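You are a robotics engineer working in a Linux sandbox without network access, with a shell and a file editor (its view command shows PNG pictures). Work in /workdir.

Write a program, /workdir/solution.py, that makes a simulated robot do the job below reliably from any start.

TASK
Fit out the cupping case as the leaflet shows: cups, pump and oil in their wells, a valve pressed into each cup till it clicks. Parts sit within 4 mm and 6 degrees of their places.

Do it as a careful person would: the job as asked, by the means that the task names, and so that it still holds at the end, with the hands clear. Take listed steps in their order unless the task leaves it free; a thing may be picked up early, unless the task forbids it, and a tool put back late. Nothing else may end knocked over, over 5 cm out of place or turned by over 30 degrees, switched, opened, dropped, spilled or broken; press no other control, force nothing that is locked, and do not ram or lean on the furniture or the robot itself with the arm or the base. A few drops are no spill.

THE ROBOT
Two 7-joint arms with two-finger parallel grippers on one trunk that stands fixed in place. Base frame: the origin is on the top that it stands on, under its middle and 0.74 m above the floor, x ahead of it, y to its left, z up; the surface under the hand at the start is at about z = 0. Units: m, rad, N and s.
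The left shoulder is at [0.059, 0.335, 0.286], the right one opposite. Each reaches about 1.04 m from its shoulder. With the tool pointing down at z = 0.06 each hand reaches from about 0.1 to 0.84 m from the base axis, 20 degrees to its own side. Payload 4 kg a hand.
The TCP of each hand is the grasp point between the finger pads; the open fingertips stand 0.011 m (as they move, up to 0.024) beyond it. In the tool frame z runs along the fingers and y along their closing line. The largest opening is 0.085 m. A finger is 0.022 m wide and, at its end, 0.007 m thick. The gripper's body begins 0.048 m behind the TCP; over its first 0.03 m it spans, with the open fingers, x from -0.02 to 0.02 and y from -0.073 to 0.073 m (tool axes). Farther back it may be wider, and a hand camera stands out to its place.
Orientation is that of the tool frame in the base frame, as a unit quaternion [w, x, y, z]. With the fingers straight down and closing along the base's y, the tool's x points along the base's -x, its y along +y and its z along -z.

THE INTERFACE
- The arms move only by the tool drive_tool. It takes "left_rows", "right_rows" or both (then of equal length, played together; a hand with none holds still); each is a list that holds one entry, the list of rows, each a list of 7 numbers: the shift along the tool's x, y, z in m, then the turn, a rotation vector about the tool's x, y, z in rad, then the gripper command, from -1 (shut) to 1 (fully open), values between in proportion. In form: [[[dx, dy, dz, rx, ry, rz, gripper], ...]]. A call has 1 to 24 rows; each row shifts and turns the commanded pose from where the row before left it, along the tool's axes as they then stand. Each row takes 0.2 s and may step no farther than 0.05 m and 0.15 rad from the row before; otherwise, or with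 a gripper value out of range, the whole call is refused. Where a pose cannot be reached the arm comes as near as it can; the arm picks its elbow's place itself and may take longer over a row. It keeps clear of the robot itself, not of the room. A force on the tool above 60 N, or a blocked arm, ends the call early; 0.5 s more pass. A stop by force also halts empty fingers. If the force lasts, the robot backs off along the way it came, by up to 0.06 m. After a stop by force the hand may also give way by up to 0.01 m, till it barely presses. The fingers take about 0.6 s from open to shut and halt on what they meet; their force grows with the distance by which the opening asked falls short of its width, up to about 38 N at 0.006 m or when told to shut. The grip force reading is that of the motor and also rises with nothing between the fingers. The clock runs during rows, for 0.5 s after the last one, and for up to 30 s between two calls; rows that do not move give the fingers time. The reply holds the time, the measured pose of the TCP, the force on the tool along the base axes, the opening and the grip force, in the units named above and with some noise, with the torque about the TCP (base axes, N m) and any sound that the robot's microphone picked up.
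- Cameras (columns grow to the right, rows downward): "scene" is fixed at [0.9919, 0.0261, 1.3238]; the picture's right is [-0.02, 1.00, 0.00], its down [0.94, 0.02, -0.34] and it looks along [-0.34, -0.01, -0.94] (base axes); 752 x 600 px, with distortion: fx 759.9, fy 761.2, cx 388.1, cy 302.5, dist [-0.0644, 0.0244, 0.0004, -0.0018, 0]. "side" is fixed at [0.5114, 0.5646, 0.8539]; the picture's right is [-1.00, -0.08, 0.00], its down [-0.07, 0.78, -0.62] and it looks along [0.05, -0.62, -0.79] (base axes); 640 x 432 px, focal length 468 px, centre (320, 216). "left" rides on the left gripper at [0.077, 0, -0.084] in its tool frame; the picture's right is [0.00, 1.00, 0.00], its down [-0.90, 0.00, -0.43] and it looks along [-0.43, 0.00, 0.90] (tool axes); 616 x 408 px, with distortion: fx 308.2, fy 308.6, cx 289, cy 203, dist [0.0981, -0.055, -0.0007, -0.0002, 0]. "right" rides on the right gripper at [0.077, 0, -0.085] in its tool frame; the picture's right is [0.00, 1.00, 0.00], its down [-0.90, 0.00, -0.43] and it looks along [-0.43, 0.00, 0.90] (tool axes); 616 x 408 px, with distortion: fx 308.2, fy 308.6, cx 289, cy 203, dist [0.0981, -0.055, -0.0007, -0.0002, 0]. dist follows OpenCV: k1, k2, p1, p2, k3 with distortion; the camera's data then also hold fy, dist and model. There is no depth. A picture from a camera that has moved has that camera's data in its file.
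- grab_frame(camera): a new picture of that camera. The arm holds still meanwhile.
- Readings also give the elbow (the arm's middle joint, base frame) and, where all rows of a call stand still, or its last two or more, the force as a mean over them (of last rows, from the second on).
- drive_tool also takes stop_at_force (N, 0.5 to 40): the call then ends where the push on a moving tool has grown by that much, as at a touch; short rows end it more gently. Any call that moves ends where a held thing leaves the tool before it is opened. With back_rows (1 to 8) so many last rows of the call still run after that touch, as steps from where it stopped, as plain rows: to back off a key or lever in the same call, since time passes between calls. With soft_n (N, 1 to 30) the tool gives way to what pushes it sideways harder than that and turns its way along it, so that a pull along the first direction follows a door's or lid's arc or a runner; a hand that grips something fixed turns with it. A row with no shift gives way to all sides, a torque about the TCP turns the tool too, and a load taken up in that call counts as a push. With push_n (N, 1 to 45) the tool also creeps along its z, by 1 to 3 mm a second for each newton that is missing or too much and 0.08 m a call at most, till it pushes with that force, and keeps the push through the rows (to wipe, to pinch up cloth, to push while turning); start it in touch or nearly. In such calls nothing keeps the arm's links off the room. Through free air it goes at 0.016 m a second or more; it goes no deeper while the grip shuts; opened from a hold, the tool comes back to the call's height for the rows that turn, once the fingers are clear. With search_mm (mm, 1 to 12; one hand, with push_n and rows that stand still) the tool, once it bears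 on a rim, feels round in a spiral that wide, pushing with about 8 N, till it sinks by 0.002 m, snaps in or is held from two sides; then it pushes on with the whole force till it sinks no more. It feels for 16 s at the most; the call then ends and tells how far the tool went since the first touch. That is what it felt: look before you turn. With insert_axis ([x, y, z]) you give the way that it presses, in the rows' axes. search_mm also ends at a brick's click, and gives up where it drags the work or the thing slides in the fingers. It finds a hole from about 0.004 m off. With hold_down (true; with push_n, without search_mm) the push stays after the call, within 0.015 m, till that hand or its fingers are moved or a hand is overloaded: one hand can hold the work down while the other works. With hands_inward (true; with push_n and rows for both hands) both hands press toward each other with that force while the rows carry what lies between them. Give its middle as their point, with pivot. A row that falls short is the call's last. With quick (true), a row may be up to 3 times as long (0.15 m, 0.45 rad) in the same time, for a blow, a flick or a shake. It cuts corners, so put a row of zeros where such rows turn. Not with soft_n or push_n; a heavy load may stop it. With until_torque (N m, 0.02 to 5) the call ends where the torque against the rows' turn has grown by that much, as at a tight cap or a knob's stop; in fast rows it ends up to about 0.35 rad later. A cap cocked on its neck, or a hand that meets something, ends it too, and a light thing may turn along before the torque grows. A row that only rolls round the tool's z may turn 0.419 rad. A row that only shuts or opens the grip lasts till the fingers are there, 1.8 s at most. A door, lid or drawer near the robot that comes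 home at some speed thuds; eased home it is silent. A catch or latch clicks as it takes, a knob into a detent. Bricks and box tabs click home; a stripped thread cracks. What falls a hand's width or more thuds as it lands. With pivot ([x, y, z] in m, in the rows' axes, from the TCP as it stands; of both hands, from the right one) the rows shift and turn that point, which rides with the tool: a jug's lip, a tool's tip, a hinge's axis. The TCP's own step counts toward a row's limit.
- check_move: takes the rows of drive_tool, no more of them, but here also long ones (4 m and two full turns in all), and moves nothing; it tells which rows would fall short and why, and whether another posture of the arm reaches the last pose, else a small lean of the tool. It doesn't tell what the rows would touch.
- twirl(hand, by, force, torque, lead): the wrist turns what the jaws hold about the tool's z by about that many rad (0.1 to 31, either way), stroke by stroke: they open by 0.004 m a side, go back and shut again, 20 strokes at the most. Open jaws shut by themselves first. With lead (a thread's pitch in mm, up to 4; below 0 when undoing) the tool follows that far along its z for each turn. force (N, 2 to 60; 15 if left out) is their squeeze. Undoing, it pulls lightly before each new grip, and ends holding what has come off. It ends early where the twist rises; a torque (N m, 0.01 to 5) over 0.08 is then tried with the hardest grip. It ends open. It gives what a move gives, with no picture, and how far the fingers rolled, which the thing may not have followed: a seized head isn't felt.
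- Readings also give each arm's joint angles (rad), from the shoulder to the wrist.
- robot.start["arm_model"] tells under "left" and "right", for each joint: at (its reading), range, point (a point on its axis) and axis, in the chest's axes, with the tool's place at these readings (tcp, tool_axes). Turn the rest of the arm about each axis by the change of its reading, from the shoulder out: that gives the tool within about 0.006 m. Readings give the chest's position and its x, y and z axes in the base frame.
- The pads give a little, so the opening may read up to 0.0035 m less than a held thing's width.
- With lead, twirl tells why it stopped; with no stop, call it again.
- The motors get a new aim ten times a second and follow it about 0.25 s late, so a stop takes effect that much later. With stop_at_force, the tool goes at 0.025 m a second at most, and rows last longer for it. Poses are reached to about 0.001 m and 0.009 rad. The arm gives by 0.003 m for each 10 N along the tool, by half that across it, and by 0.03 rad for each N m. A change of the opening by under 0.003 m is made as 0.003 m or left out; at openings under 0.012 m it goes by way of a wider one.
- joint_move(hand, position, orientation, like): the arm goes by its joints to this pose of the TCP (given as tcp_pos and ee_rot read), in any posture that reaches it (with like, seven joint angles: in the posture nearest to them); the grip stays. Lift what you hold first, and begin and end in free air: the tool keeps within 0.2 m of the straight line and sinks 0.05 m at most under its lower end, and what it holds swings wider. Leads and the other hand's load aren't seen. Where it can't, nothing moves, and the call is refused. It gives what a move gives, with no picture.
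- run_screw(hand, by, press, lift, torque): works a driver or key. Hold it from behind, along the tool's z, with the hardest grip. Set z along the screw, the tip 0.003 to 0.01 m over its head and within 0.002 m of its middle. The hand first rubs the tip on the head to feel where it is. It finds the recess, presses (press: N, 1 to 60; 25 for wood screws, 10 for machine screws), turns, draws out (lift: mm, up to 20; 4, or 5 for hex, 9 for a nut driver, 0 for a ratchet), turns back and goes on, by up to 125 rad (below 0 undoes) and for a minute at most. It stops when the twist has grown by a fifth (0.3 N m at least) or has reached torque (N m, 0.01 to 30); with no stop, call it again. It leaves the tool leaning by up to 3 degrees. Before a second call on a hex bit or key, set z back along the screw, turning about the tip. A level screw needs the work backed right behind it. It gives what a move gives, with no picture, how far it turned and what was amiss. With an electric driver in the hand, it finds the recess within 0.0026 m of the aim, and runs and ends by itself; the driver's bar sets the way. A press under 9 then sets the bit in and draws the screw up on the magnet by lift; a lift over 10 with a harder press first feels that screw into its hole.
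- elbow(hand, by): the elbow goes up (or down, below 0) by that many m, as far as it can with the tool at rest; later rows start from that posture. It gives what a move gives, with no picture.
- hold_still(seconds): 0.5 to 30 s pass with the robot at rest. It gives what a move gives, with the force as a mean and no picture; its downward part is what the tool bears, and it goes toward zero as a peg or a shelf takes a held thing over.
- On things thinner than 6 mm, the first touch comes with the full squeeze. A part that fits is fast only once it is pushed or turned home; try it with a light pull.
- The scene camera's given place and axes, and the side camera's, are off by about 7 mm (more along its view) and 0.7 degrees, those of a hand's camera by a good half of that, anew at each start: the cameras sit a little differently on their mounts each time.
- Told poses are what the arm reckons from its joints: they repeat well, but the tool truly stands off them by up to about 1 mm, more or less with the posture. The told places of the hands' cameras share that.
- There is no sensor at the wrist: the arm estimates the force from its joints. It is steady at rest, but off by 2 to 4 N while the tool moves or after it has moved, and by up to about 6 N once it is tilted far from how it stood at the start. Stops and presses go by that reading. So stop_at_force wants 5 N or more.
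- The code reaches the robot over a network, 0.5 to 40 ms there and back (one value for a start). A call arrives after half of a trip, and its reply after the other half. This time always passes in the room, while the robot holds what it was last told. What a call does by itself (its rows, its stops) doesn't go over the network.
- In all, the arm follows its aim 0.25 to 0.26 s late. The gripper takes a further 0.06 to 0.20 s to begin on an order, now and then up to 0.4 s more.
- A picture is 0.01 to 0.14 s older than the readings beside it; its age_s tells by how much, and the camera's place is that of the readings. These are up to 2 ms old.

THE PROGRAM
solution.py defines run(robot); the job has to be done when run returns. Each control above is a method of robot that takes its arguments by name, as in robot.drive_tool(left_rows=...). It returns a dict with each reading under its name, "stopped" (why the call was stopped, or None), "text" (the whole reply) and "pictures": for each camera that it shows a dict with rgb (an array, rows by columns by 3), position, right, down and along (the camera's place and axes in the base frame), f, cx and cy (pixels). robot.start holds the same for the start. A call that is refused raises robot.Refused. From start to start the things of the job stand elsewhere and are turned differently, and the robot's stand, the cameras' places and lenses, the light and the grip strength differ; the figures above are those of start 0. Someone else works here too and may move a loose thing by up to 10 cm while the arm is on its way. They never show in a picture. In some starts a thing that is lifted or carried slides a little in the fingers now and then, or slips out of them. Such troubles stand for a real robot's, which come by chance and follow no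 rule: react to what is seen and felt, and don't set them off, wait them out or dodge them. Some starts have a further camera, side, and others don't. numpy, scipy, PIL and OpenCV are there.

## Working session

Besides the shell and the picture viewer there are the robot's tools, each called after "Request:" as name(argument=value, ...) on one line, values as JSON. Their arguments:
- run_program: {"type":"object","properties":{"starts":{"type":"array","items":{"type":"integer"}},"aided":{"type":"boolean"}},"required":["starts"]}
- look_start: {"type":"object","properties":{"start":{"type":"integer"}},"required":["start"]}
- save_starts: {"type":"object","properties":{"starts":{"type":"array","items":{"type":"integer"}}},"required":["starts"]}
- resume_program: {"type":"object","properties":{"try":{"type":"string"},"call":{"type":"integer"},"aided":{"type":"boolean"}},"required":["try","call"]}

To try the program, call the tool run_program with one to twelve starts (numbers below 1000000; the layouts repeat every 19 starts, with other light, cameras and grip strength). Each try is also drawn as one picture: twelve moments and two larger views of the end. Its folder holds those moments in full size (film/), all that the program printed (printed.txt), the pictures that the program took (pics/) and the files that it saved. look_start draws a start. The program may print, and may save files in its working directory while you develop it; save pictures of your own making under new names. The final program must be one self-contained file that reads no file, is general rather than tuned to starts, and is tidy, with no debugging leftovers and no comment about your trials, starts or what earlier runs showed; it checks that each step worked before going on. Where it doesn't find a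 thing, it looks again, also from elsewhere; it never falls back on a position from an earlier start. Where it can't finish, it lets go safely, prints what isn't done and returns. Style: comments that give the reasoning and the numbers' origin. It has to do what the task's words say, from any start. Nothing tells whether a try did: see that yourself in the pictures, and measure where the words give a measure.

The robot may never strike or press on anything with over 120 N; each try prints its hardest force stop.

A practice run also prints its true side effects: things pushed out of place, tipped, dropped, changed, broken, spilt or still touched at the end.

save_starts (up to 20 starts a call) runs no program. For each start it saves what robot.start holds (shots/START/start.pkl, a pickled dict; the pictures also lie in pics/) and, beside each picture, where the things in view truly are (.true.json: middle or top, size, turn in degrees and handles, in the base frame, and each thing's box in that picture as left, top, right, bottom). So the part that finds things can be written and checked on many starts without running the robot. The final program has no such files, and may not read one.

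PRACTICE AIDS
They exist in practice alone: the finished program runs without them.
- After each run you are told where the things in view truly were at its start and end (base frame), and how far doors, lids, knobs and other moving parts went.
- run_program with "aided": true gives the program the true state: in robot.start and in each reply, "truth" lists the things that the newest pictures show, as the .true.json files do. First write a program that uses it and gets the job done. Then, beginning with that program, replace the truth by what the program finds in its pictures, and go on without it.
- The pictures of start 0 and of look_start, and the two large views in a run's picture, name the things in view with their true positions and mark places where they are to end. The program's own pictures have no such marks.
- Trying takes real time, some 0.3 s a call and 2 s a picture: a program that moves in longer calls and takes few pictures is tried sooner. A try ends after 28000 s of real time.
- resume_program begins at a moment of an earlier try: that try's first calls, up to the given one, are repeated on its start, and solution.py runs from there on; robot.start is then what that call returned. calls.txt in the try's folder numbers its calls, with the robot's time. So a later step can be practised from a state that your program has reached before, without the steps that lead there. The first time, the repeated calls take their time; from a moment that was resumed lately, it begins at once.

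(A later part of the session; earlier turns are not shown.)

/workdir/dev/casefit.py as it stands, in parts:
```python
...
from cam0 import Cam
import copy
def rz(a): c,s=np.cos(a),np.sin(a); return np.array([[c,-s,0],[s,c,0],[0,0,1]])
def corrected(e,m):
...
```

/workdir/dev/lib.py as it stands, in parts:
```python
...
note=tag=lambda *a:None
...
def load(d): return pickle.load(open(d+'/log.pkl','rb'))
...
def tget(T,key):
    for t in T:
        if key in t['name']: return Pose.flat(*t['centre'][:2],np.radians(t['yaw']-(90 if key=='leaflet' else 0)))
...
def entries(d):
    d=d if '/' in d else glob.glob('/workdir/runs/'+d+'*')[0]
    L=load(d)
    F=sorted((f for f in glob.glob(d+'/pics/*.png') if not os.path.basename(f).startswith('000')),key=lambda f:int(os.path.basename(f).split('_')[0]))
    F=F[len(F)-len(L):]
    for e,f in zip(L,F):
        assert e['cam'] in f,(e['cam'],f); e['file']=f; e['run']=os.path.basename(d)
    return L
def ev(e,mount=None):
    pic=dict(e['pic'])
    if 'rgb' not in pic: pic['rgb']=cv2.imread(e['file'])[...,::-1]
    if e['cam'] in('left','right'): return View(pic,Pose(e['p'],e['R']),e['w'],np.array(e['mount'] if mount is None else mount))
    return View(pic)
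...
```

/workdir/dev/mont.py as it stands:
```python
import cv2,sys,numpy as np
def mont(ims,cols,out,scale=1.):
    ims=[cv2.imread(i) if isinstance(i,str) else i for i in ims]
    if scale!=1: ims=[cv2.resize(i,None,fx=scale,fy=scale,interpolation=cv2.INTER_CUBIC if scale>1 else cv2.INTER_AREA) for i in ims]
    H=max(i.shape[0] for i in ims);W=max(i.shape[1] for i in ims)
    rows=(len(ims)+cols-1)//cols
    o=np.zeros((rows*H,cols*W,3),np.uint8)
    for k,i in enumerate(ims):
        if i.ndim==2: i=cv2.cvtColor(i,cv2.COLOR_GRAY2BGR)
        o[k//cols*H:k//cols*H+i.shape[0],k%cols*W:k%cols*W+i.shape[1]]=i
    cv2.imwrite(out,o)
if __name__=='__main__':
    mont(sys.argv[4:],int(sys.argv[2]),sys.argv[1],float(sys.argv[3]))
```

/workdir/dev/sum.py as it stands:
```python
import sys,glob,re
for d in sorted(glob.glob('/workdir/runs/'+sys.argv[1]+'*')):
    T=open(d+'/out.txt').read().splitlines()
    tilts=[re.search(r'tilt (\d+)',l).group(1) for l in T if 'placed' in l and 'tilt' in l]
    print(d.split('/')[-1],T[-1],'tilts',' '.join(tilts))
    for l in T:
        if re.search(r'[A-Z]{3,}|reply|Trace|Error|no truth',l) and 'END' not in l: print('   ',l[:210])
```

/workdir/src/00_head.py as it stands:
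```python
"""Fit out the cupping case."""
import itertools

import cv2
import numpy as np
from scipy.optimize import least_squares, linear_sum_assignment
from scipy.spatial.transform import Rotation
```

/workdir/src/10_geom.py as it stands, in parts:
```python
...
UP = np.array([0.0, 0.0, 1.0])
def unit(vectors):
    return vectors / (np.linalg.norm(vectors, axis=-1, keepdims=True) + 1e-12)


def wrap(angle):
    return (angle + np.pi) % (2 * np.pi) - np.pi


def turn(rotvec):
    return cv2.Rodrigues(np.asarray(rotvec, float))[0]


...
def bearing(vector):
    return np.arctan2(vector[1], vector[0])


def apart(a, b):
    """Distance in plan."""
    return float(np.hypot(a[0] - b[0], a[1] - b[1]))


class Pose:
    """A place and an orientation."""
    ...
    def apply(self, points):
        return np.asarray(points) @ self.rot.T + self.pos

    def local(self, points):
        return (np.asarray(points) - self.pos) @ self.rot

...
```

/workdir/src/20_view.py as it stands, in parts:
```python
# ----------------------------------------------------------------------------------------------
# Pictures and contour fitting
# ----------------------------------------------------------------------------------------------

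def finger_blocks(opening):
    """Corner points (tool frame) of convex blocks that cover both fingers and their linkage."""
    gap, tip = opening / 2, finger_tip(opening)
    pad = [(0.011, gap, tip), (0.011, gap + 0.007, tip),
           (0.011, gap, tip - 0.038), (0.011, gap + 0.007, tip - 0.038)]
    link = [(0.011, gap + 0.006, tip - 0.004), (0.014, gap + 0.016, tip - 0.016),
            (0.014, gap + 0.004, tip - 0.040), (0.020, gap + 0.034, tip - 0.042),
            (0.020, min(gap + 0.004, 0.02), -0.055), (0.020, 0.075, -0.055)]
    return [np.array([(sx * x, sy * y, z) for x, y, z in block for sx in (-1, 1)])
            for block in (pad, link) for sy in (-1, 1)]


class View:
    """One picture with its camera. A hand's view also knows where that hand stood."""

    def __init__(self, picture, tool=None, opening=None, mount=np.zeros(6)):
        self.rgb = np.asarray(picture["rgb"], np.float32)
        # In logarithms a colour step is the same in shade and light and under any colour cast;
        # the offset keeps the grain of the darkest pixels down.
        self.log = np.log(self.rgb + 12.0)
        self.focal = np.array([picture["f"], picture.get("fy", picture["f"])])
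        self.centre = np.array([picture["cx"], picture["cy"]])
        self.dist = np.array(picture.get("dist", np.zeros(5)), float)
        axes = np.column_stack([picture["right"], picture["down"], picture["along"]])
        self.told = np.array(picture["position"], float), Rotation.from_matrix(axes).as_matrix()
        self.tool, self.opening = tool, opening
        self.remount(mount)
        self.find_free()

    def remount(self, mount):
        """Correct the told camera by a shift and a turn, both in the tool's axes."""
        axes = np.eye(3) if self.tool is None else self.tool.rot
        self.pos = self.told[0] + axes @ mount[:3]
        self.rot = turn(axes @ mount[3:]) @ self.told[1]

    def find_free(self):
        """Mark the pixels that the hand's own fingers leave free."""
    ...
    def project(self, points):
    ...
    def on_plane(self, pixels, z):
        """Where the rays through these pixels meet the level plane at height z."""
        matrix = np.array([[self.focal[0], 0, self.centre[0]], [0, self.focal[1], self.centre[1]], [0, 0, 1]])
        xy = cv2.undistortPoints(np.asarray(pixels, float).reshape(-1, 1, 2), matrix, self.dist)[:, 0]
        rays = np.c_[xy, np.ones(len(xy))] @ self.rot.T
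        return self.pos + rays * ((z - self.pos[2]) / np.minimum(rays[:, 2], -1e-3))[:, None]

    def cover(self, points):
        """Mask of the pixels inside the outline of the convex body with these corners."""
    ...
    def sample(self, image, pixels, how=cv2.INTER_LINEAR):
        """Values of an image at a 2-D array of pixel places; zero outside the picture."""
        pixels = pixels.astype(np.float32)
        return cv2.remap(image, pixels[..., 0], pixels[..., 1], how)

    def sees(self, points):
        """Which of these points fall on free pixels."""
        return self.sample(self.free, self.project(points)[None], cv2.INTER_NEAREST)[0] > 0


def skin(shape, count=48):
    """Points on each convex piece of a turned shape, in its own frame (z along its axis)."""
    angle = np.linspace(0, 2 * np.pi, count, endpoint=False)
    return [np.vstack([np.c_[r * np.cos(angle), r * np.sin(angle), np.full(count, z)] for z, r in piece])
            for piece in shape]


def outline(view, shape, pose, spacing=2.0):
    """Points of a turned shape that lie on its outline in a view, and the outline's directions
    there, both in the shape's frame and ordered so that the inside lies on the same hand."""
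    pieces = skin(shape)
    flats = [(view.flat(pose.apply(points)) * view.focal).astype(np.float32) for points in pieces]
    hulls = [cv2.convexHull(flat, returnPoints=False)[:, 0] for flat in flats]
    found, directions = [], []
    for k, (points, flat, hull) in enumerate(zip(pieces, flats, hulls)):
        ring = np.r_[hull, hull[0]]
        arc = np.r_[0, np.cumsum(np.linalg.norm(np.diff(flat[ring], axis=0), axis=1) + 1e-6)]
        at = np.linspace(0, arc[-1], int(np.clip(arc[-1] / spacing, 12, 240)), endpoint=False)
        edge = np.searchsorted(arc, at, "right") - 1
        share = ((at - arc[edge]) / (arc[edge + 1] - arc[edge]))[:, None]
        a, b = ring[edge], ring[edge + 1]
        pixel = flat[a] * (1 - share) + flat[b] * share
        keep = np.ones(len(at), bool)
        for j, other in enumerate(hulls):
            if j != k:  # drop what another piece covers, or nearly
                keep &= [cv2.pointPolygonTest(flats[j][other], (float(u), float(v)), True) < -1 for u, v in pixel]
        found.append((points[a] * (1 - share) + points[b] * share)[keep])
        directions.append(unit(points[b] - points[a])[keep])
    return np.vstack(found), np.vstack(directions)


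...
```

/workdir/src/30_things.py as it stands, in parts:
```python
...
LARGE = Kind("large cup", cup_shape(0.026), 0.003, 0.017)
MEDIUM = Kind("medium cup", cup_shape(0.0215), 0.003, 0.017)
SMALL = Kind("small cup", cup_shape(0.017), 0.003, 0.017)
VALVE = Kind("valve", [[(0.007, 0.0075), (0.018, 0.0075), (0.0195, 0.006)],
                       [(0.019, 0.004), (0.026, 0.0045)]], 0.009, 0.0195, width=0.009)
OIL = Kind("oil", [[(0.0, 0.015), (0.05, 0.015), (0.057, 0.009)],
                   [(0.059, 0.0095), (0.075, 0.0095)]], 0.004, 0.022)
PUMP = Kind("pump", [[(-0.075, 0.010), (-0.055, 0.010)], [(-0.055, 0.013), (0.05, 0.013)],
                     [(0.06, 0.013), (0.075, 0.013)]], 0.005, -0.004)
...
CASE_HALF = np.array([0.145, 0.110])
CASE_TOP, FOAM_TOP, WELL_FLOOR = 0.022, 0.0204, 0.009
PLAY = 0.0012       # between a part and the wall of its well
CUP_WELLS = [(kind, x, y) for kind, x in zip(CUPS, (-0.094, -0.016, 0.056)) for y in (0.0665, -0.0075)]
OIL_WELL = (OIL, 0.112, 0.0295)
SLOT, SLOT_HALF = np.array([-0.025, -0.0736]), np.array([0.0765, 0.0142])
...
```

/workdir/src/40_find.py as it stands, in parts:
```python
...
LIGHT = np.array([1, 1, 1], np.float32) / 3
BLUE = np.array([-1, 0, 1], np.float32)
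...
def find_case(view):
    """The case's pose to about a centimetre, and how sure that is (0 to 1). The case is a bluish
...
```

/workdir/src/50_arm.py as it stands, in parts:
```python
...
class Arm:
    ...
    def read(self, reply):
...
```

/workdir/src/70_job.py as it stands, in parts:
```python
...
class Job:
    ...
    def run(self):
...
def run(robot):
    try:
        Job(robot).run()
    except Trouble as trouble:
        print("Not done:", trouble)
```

View /workdir/v/a.png

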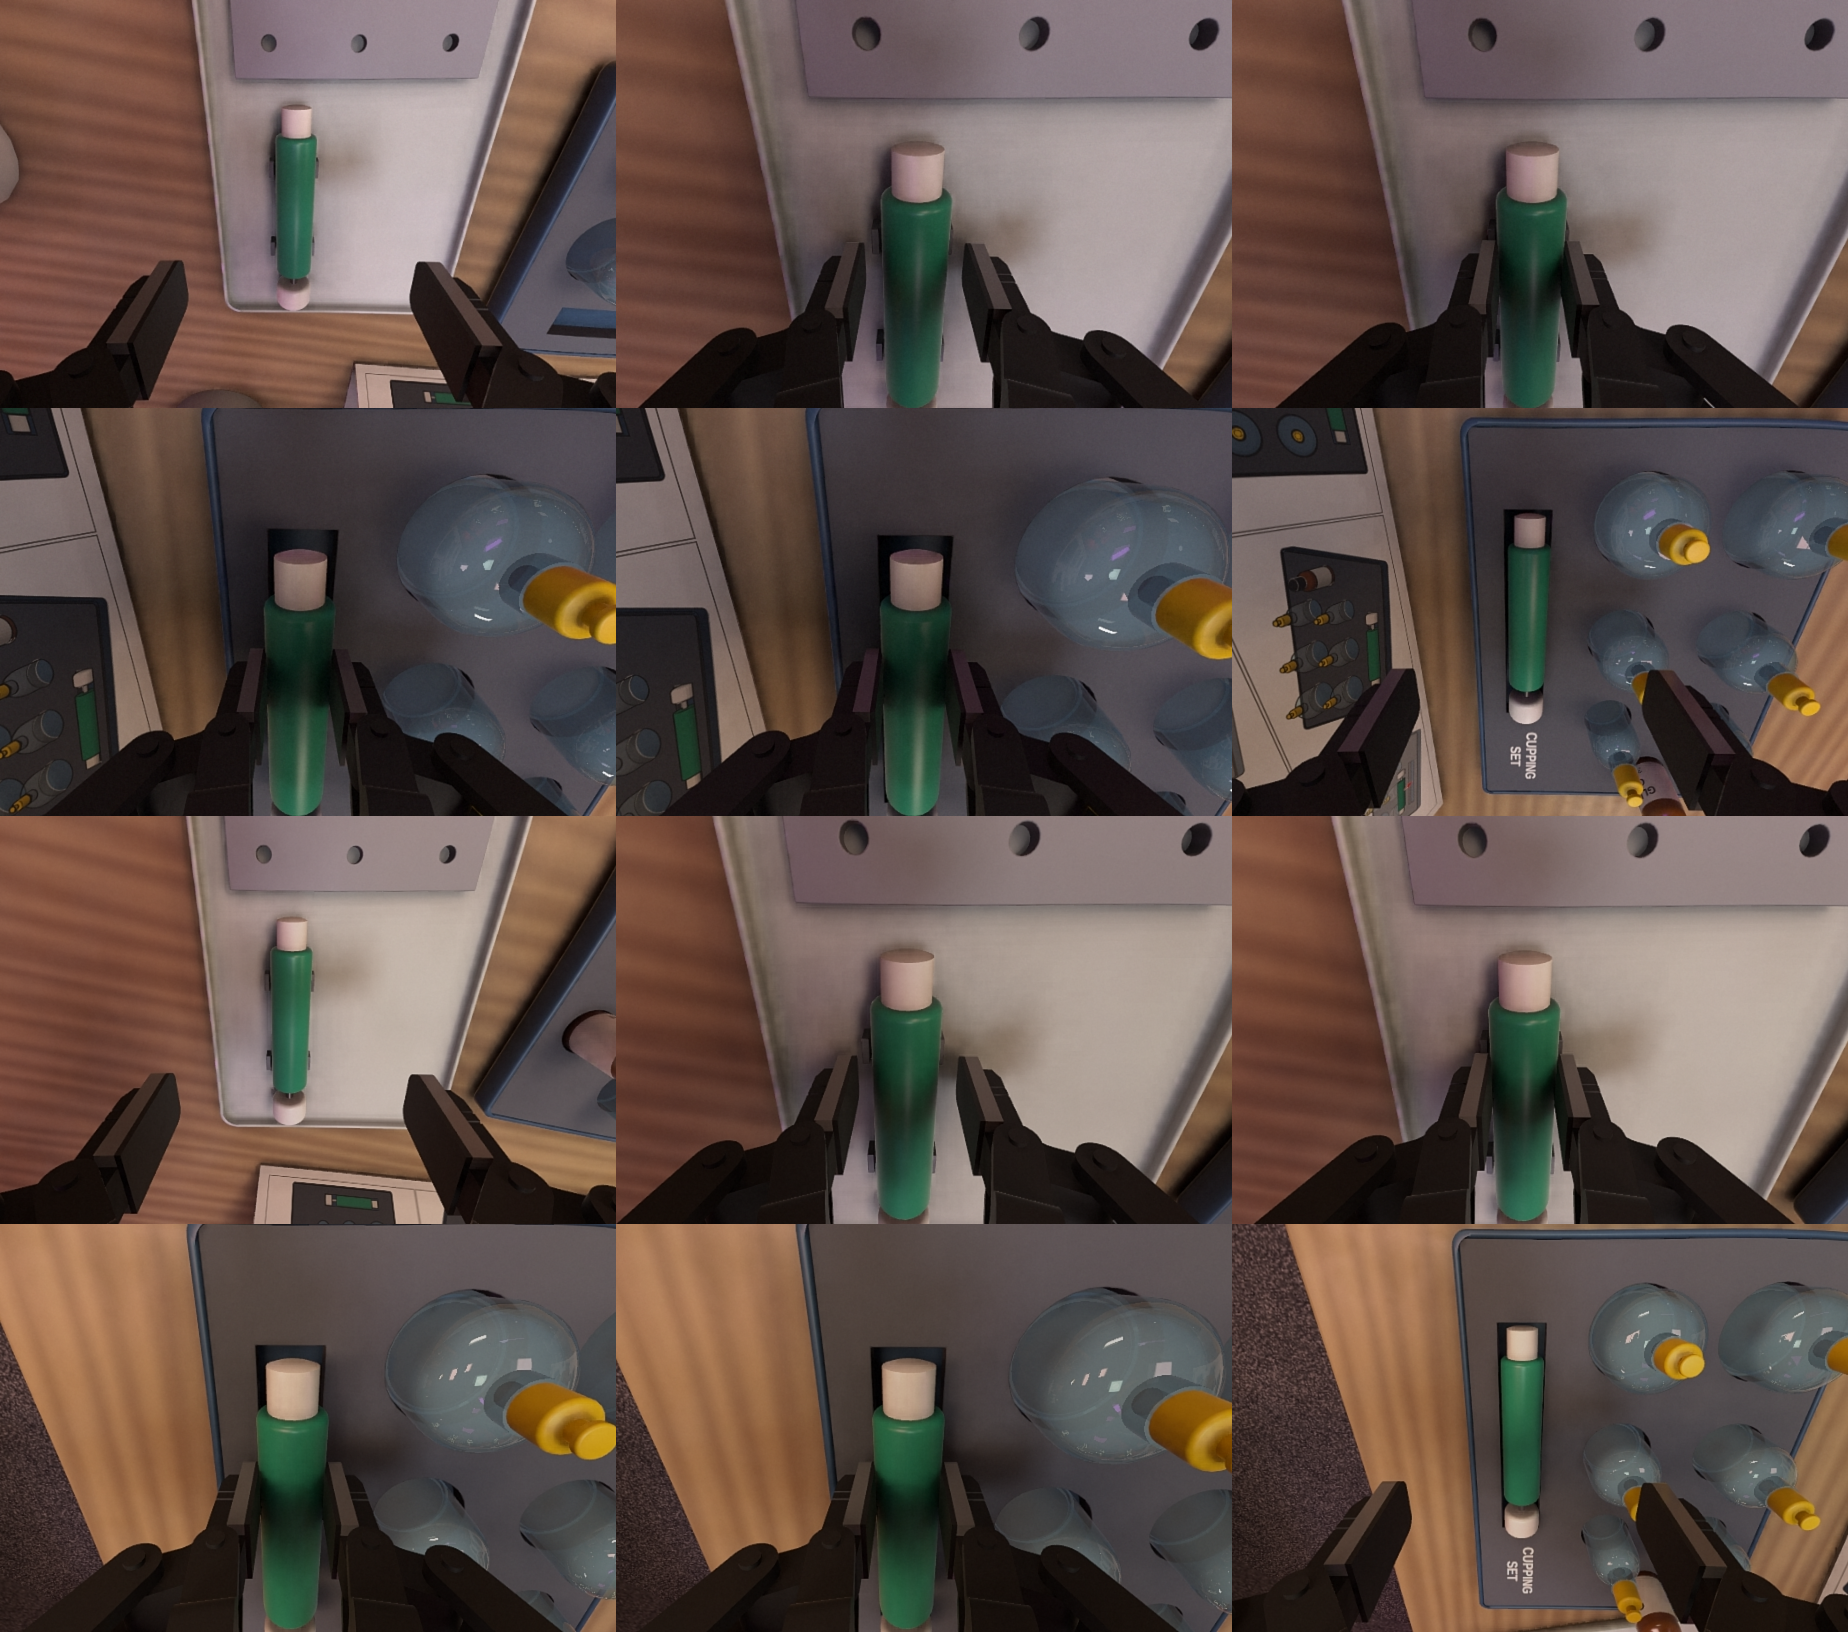

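```bash
cd /workdir
python3 - <<'E'
s=open('src/20_view.py').read()
a=s.index('def outline(view')
s=s[:a]+'''class Edges:
    """The edges that a model at some pose should show in a view.

    Each edge is a run of points in the model's frame, their directions, a point on its inner
    side, and the weights of the colour measure that is higher there. Without weights any change
    of colour counts. A step of 1 in a measure is just clear of the pictures' grain.
    """

    def __init__(self, view, pose, runs):
        points, directions, inner, weights = (
            np.vstack([np.broadcast_to(run[k], run[0].shape) for run in runs]) for k in range(4))
        world = pose.apply(points)
        pixels = view.project(world)
        along = unit(view.project(world + 1e-4 * directions @ pose.rot.T) - pixels)
        normals = np.c_[along[:, 1], -along[:, 0]]
        normals *= np.sign(((pixels - view.project(pose.apply(inner))) * normals).sum(1))[:, None]
        self.view, self.points, self.pixels, self.along = view, points, pixels, along
        self.normals, self.weights = normals, weights.astype(np.float32)

    def strength(self, steps):
        """How clear the expected edges are, from colour steps with one column for each point."""
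        return np.where(self.weights.any(1), (steps * self.weights).sum(-1), np.linalg.norm(steps, axis=-1) * 7)

    def rate(self, poses, blur):
        """For each pose, how much of the edges the picture shows within about blur pixels."""
        view, image = self.view, self.view.smooth(blur / 2)
        pixels = view.project(self.points @ np.array([pose.rot.T for pose in poses])
                              + np.array([pose.pos for pose in poses])[:, None])
        inside, outside = pixels - blur * self.normals, pixels + blur * self.normals
        seen = view.free_at(inside) & view.free_at(outside)
        strength = self.strength(view.sample(image, inside) - view.sample(image, outside))
        # The rating saturates, so that many faint edges outweigh a few strong ones.
        return (seen * strength / (np.abs(strength) + 1.5)).sum(1) / np.sqrt(len(self.points) * (seen.sum(1) + 1))

    def measure(self, reach):
        """Move each point's pixel to the strongest edge within reach along its normal."""
        offsets = np.arange(-reach - 1.5, reach + 1.6, 0.5)
        lines = self.pixels + offsets[:, None, None] * self.normals
        colours = sum(self.view.sample(self.view.rgb, lines + k * self.along) for k in (-1, 0, 1)) / 3
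        # One divisor for a whole line, since a logarithm would draw the edge to its dark side.
        strength = self.strength((colours[:-4] - colours[4:]) / (colours.mean(0) + DARK))
        best = strength[1:-1].argmax(0) + 1
        a, b, c = (strength[best + k, np.arange(len(best))] for k in (-1, 0, 1))
        between = np.clip(0.5 * (a - c) / np.minimum(a - 2 * b + c, -1e-6), -1, 1)
        self.pixels = self.pixels + (offsets[best + 2] + 0.5 * between)[:, None] * self.normals
        self.seen = self.view.free_at(lines).all(0)
        self.found = self.seen & (b >= np.maximum(a, c)) & (b > 0.6)
        return self

    def misses(self, pose):
        """By how many pixels the model at this pose misses the edges that were found."""
        at = self.found
        return ((self.view.project(pose.apply(self.points[at])) - self.pixels[at]) * self.normals[at]).sum(1)


def refine(views, model, arrange, spread, reaches):
    """Fit a model to the edges in some views, looking for them ever closer by.

    model(view, pose) gives its Edges and arrange(x) its pose for parameters x, which are expected
    within about spread of zero. Gives the pose, x, how many points lie on an edge, and what share
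    of those in sight that is.
    """
    x, spread = np.zeros(len(spread)), np.array(spread)
    for reach in reaches:
        edges = [model(view, arrange(x)).measure(reach) for view in views]

        def misses(values):
            pose = arrange(values)
            return np.concatenate([some.misses(pose) for some in edges])

        for _ in range(4):  # Gauss-Newton steps, in which far edges count for little
            now = misses(x)
            slopes = np.column_stack([(misses(x + step) - now) * 100 for step in np.diag(spread) / 100])
            weights = 1 / (1 + (now / (0.3 + reach / 6)) ** 2)
            x = x - spread * np.linalg.solve(slopes.T * weights @ slopes + 2 * np.eye(len(x)),
                                             slopes.T @ (weights * now) + 2 * x / spread)
    hits = int((np.abs(misses(x)) < 0.9).sum())
    return arrange(x), x, hits, hits / (sum(some.seen.sum() for some in edges) + 1)


def outline(view, pose, shape, colours):
    """Runs of points along the outline that a turned shape has in a view, 2 pixels apart."""
    pieces = skin(shape)
    flats = [(view.flat(pose.apply(points)) * view.focal).astype(np.float32) for points in pieces]
    hulls = [cv2.convexHull(flat, returnPoints=False)[:, 0] for flat in flats]
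    runs = []
    for points, flat, hull, colour in zip(pieces, flats, hulls, colours):
        ring = np.r_[hull, hull[0]]
        arc = np.r_[0, np.cumsum(np.linalg.norm(np.diff(flat[ring], axis=0), axis=1) + 1e-6)]
        at = np.linspace(0, arc[-1], int(np.clip(arc[-1] / 2, 12, 200)), endpoint=False)
        edge = np.searchsorted(arc, at, "right") - 1
        share = ((at - arc[edge]) / (arc[edge + 1] - arc[edge]))[:, None]
        a, b = ring[edge], ring[edge + 1]
        keep = np.ones(len(at), bool)
        for other, corners in zip(flats, hulls):
            if other is not flat:  # drop what another piece covers
                keep &= inside_by(other[corners], flat[a] * (1 - share) + flat[b] * share) < -0.7
        runs.append(((points[a] * (1 - share) + points[b] * share)[keep], unit(points[b] - points[a])[keep],
                     points.mean(0), colour))
    return runs


def inside_by(corners, points):
    """How far points lie inside a convex polygon whose corners run as cv2.convexHull gives them."""
    sides = unit(np.roll(corners, -1, 0) - corners)
    away = points[:, None] - corners
    return (sides[:, 0] * away[..., 1] - sides[:, 1] * away[..., 0]).min(1)


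def circle(centre, radius, count):
    """Points and directions of a level circle, and its middle."""
    angle = np.linspace(0, 2 * np.pi, count, endpoint=False)
    out = np.c_[np.cos(angle), np.sin(angle), np.zeros(count)]
    return centre + radius * out, np.cross(UP, out), np.array(centre)


def rectangle(centre, half, spacing, margin):
    """The same for the sides of a level rectangle, short of its corners by a margin."""
    points, directions = [], []
    for k, sign in itertools.product((0, 1), (-1, 1)):
        along, out = np.eye(3)[1 - k], sign * np.eye(3)[k]
        ends = half[1 - k] - margin
        at = np.linspace(-ends, ends, int(2 * ends / spacing) + 1)[:, None]
        points.append(centre + half[k] * out + at * along)
        directions.append(np.tile(along, (len(at), 1)))
    return np.vstack(points), np.vstack(directions), np.array(centre)
'''
s=s.replace('''        # In logarithms a colour step is the same in shade and light and under any colour cast;
        # the offset keeps the grain of the darkest pixels down.
        self.log = np.log(self.rgb + 12.0)
''','''        # In logarithms a colour step is the same in shade and light and under any colour cast.
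        self.log = np.log(self.rgb + DARK)
        self.smoothed = {}
''')
s=s.replace('''def finger_blocks''','''DARK = 12.0  # added to pixel values, to keep the grain of the darkest ones down


def finger_blocks''',1)
s=s.replace('''    def sees(self, points):
        """Which of these points fall on free pixels."""
        return self.sample(self.free, self.project(points)[None], cv2.INTER_NEAREST)[0] > 0
''','''    def smooth(self, blur):
        if blur not in self.smoothed:
            self.smoothed[blur] = cv2.GaussianBlur(self.log, (0, 0), blur)
        return self.smoothed[blur]

    def free_at(self, pixels):
        return self.sample(self.free, pixels, cv2.INTER_NEAREST) > 0

    def sees(self, points):
        """Which of these points fall on free pixels."""
        return self.free_at(self.project(points)[:, None])[:, 0]

    def without(self, bodies):
        """The same view, with the pixels of some convex bodies no longer free."""
        view = copy.copy(self)
        hidden = np.zeros_like(self.free)
        for corners in bodies:
            if ((corners - self.pos) @ self.rot[:, 2]).min() > 0.01:
                hidden |= self.cover(corners)
        view.free = self.free & ~cv2.dilate(hidden, np.ones((3, 3), np.uint8))
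        return view
''')
open('src/20_view.py','w').write(s)
s=open('src/00_head.py').read().replace('import itertools','import copy\nimport itertools').replace('import least_squares, linear_sum','import linear_sum')
open('src/00_head.py','w').write(s)
open('src/45_fit.py','w').write('''# ----------------------------------------------------------------------------------------------
# Measuring the case and the parts by their edges
# ----------------------------------------------------------------------------------------------

def well_edges(view, pose):
    """A well's far wall is a dark band between the foam and the floor; at its near rim the grey
    foam meets the blue floor."""
    rims = [circle((x, y, FOAM_TOP), kind.radius + PLAY, 48) for kind, x, y in CUP_WELLS + [OIL_WELL]]
    rims.append(rectangle((*SLOT, FOAM_TOP), SLOT_HALF, 0.003, 0.004))
    camera, deep = pose.local(view.pos), (FOAM_TOP - WELL_FLOOR) * UP
    runs = []
    for points, directions, middle in rims:
        out = np.cross(directions, UP)
        out *= np.sign(((points - middle) * out).sum(1))[:, None]
        rays = points - camera
        wall = (rays * out).sum(1) * deep[2] * view.focal[0] / (rays * rays).sum(1)  # its width in pixels
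        far, near = wall > 3, wall < -1
        runs += [(points[far], directions[far], middle, -8 * LIGHT),
                 (points[far] - deep, directions[far], middle - deep, 8 * LIGHT),
                 (points[near], directions[near], middle, 10 * BLUE)]
    return runs


def case_edges(view, pose):
    return Edges(view, pose, well_edges(view, pose))


def slid(pose, x, y, yaw=0.0):
    """A pose shifted in plan and turned about the vertical through its own origin."""
    return Pose(pose.pos + (x, y, 0.0), turn(yaw * UP) @ pose.rot)


def calibrate(views, case):
    """How a hand's camera sits on its mount, and where the case is, from views of the empty case."""
    def arrange(x):
        for view in views:
            view.remount(x[:6])
        return slid(case, *x[6:])

    case, x, hits, share = refine(views, case_edges, arrange, [0.004] * 3 + [0.008] * 3 + [0.01, 0.01, 0.03],
                                  (12, 9, 6, 4, 3, 2, 2))
    note("calibrated", hits, share)
    return x[:6], case
''')
E
cat > dev/t_cal.py <<'E'
import sys,time; sys.path.insert(0,'/workdir/dev')
from lib import *
import lib
lib.note=lambda *a:print(*a,end=' ')
M={}
for r in sys.argv[1:]:
  for d in sorted(glob.glob('/workdir/runs/'+r+'*')):
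    L=entries(d); tc=tget(L[0]['truth'],'case')
    for cam in('left','right'):
        V=[ev(e,np.zeros(6)) for e in L[:14] if e['cam']==cam and e['tag']==''][:5]
        t=time.time(); c0,sure=find_case(V[0]); t1=time.time()
        m,c=calibrate(V,c0); M[os.path.basename(d),cam]=m; M[os.path.basename(d),cam,'case']=(c.pos,c.rot)
        print(os.path.basename(d),cam,'first %.2f'%sure,((c0.pos-tc.pos)[:2]*1e3).round(1),(m*1e3).round(1),((c.pos-tc.pos)[:2]*1e3).round(1),round(np.degrees(wrap(bearing(c.rot[:,0])-bearing(tc.rot[:,0]))),1),'%.1f %.1f s'%(t1-t,time.time()-t1))
        print('    per view',[(*(x[:2]*1e3).round(1).tolist(),round(float(sh),2)) for _,x,_,sh in (refine([v],case_edges,lambda x:slid(c,*x),[.01,.01,.03],(2,2)) for v in V)])
try: M={**pickle.load(open('/workdir/dev/mounts.pkl','rb')),**M}
except Exception: pass
pickle.dump(M,open('/workdir/dev/mounts.pkl','wb'))
E
python3 dev/t_cal.py 009 014
```

```text
calibrated 1929 0.960179193628671 009_start0 left first 0.86 [4.  3.5] [  4.3   3.2  -0.3  -5.6 -10.   -0.2] [ 0.3 -0.2] -0.2 1.0 0.3 s
    per view [(0.3, 0.1, 0.99), (-0.0, -0.1, 0.93), (-0.1, 0.1, 0.96), (0.0, -0.2, 0.98), (0.0, 0.0, 0.95)]
calibrated 1991 0.9885799404170804 009_start0 right first 0.90 [0.2 5.4] [-1.6  1.8  0.9 -7.8 -6.8 -1.9] [ 0.1 -0.6] -0.4 1.0 0.3 s
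    per view [(0.2, -0.1, 1.0), (0.1, -0.2, 1.0), (-0.1, 0.1, 0.96), (-0.2, 0.0, 1.0), (0.2, 0.0, 0.99)]
calibrated 1729 0.9417211328976035 014_start1 left first 0.88 [ 4.3 -3.3] [-4.8  0.9  2.  -0.4 -4.9  0.4] [-0.5 -0.4] -0.7 1.0 0.2 s
    per view [(-0.1, 0.4, 0.99), (-0.3, -0.2, 0.88), (0.1, 0.0, 0.94), (-0.2, 0.1, 0.97), (0.1, -0.1, 0.95)]
calibrated 2004 0.985735366453517 014_start1 right first 0.91 [-0.1 -2.7] [-0.4 -3.   2.8  2.8 -0.5  2.8] [-1.7  0.1] -0.9 1.0 0.2 s
    per view [(-0.2, 0.3, 1.0), (-0.2, -0.1, 1.0), (0.1, 0.1, 0.96), (-0.0, -0.1, 1.0), (0.1, -0.1, 0.98)]
calibrated 1903 0.9875454073689673 014_start10 left first 0.85 [-1.   3.8] [ 0.9  3.4 -3.4  4.5  5.9 -2.7] [-0.1  1. ] 0.0 0.9 0.3 s
    per view [(-0.0, -0.0, 0.99), (0.1, 0.1, 0.99), (-0.0, -0.1, 0.99), (0.0, 0.1, 0.99), (-0.0, -0.0, 0.97)]
calibrated 1715 0.9397260273972603 014_start10 right first 0.83 [3.4 1.9] [-2.   1.9  3.9  5.6 -3.3 -0.8] [1.1 0.8] 0.4 0.9 0.2 s
    per view [(0.1, -0.2, 0.99), (0.0, 0.0, 1.0), (-0.1, -0.0, 0.97), (0.1, 0.1, 0.96), (-0.0, -0.1, 0.8)]
calibrated 1837 0.9797333333333333 014_start2 left first 0.88 [ 2.6 -1.8] [-1.4 -0.7  3.   1.6 -3.9 -1. ] [1.7 0.6] -0.4 0.9 0.2 s
    per view [(0.2, 0.3, 0.99), (-0.1, -0.1, 0.95), (0.0, 0.1, 0.97), (0.1, -0.1, 1.0), (-0.0, -0.0, 1.0)]
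calibrated 1617 0.948943661971831 014_start2 right first 0.86 [-1.8  0.1] [ 1.6  0.5 -1.  -1.1  0.7  0.1] [0.7 0.3] 0.3 0.9 0.2 s
    per view [(-0.1, -0.1, 0.99), (0.0, -0.2, 1.0), (0.0, 0.1, 1.0), (-0.3, -0.1, 0.99), (0.1, 0.1, 0.82)]
calibrated 1912 0.9646821392532795 014_start5 left first 0.89 [-2.1 -2.5] [ 0.6 -0.9  3.2  1.9 -6.4 -2. ] [-1.2 -0.8] -0.3 0.8 0.2 s
    per view [(-0.1, 0.3, 1.0), (-0.3, -0.2, 0.89), (0.0, 0.1, 0.96), (0.2, 0.1, 1.0), (-0.0, -0.2, 0.98)]
calibrated 1879 0.9675592173017508 014_start5 right first 0.89 [1.  1.2] [-1.6 -3.1  3.5 -1.2 -2.   1.1] [-2.1  1.6] -0.1 0.9 0.2 s
    per view [(-0.1, 0.2, 0.99), (-0.0, 0.0, 0.98), (0.0, -0.0, 0.97), (-0.0, 0.0, 1.0), (0.0, -0.0, 0.9)]
```

```bash
cd /workdir; cat >> dev/lib.py <<'E'
try: MOUNTS=pickle.load(open('/workdir/dev/mounts.pkl','rb'))
except Exception: MOUNTS={}
def cv(e): return ev(e,MOUNTS.get((e['run'],e['cam'])))
def zoom(view,centre,half,k,pts=(),gain=1.0):
    u=np.round(view.project(np.array(centre))).astype(int); x0,y0=u-half
    im=cv2.copyMakeBorder(np.clip(view.rgb[...,::-1]*gain,0,255).astype(np.uint8),600,600,600,600,0)[y0+600:y0+600+2*half,x0+600:x0+600+2*half]
    im=cv2.resize(im,None,fx=k,fy=k,interpolation=cv2.INTER_CUBIC)
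    for P,col in pts:
        U=P if P.shape[-1]==2 else view.project(P)
        for p in U: cv2.circle(im,(int(round((p[0]-x0+.5)*k-.5)),int(round((p[1]-y0+.5)*k-.5))),1 if k>2 else 0,col,-1)
    return im
def near_truth(e,kind,pos):
    c=[p for p in map(tpart,e['truth']) if p and p.kind is kind]
    return min(c,key=lambda p:np.linalg.norm(p.pose.pos-pos)) if c else None
E
python3 - <<'E'
import sys; sys.path.insert(0,'dev')
from lib import *
L=entries('runs/014_start1'); ims=[]
c=Pose(*MOUNTS['014_start1','right','case'])
for e in L[7:11]:
    v=cv(e)
    for corner in itertools.product((-1,1),(-1,1)):
        p=c.apply((*(CASE_HALF-.012)*corner,.02))
        u=v.project(p)
        if v.sees(p[None])[0] and 30<u[0]<580 and 30<u[1]<370:
            R=[(c.apply(rectangle((0,0,z),CASE_HALF,.004,0)[0]),col) for z,col in((.022,(0,0,255)),(0,(0,255,0)))]
            ims.append(zoom(v,p,40,6,R,1.5))
print(len(ims)); mont(ims[:8],4,'v/a.png')
E
```

```text
8
```

View /workdir/v/a.png

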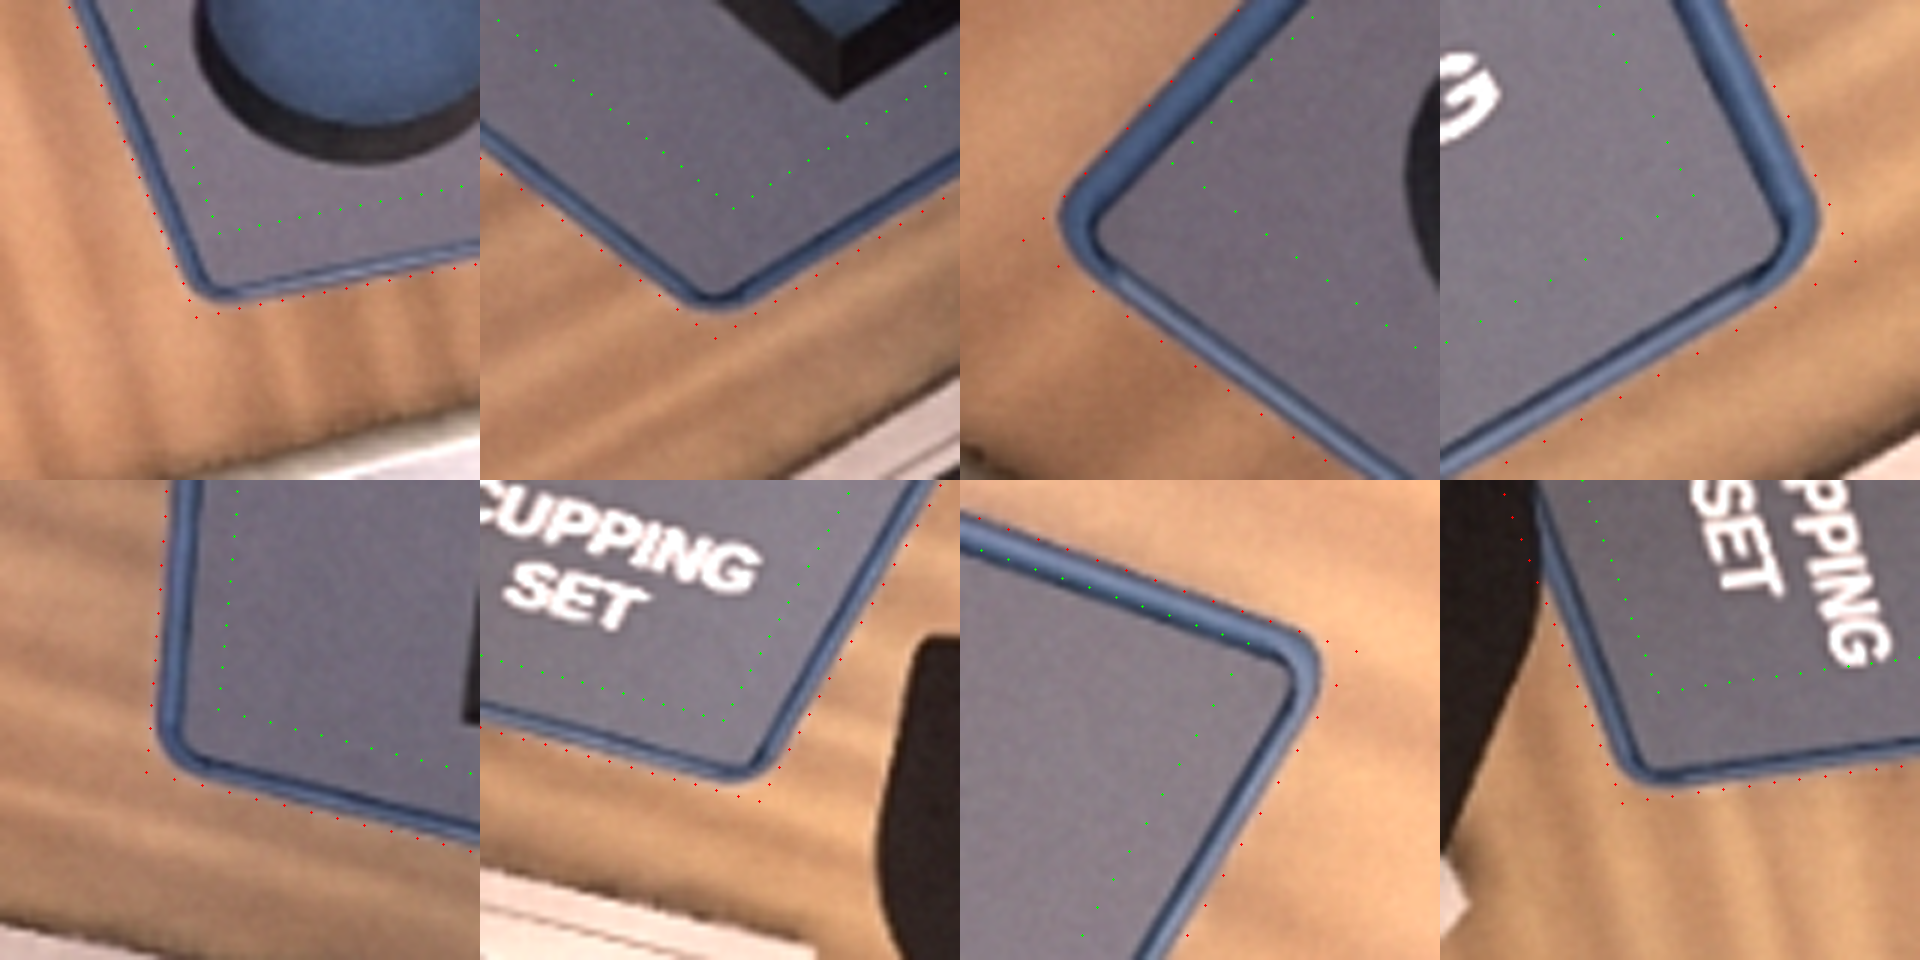

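```bash
cd /workdir; python3 - <<'E'
import sys; sys.path.insert(0,'dev')
from lib import *
rows=[]
for r in ('009_start0','014_start1','014_start2','014_start5','014_start10'):
    L=entries('runs/'+r)
    for e in L[1:11]:
        v=cv(e); c=Pose(*MOUNTS[r,e['cam'],'case'])
        P,D,m=rectangle((0,0,.0205),CASE_HALF-.001,.004,.012)
        E=Edges(v,c,[(P,D,m,8*BLUE)]).measure(3)
        W=c.local(v.on_plane(E.pixels,.0205)); cam=c.local(v.pos)
        for k in np.where(E.found)[0]:
            ax=0 if D[k][1] else 1; sg=np.sign(P[k][ax])
            rows.append((ax,sg,sg*(P[k][ax]-cam[ax])/(cam[2]-.0205),(abs(W[k][ax])-CASE_HALF[ax])*1e3))
R=np.array(rows)
for ax in (0,1):
  for sg in (-1,1):
    print(ax,sg,[(lo,round(float(np.median(R[m,3])),2),round(float(np.std(R[m,3])),2)) for lo in (-.2,0,.2,.4,.6,.8,1.0) for m in [(R[:,0]==ax)&(R[:,1]==sg)&(R[:,2]>lo)&(R[:,2]<lo+.2)] if m.sum()>10])
E
```

```text
0 -1 [(0, -0.11, 0.21), (0.2, -0.05, 0.18), (0.4, 0.02, 0.26), (0.6, 0.04, 0.27), (0.8, 0.03, 0.26), (1.0, 0.32, 0.15)]
0 1 [(0.2, -0.12, 0.22), (0.4, 0.01, 0.25), (0.6, -0.01, 0.17), (0.8, 0.31, 0.25), (1.0, 0.47, 0.23)]
1 -1 [(0, -0.66, 0.19), (0.2, -0.48, 0.2), (0.4, -0.33, 0.19), (0.6, -0.31, 0.19), (0.8, -0.33, 0.23)]
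1 1 [(0, 0.38, 0.18), (0.2, 0.41, 0.24), (0.4, 0.4, 0.25), (0.6, 0.5, 0.21), (0.8, 0.54, 0.16)]
```

```bash
cd /workdir; python3 - <<'E'
import sys; sys.path.insert(0,'dev')
from lib import *
L=entries('runs/014_start1'); ims=[]
A=[e for e in L if e['tag']=='around']; O=[e for e in L if e['tag']=='over']; K=[e for e in L if e['tag']=='look']
for e,kind,half,k in ((A[0],LARGE,110,2),(A[2],MEDIUM,110,2),(A[4],SMALL,110,2),(A[6],VALVE,44,5),(A[12],OIL,110,2),(K[12],OIL,55,4),(K[13],PUMP,110,2),(K[6],VALVE,22,10)):
    v=cv(e); p=near_truth(e,kind,e['p']*(1,1,0))
    runs=outline(v,p.pose,kind.shape,[0]*3)
    ims.append(zoom(v,p.pose.apply((0,0,kind.top*(.6 if kind is not PUMP else 0))),half,k,[(p.pose.apply(r[0]),(0,0,255)) for r in runs],1.3))
mont(ims,4,'v/a.png')
E
```

```text
(no output)
```

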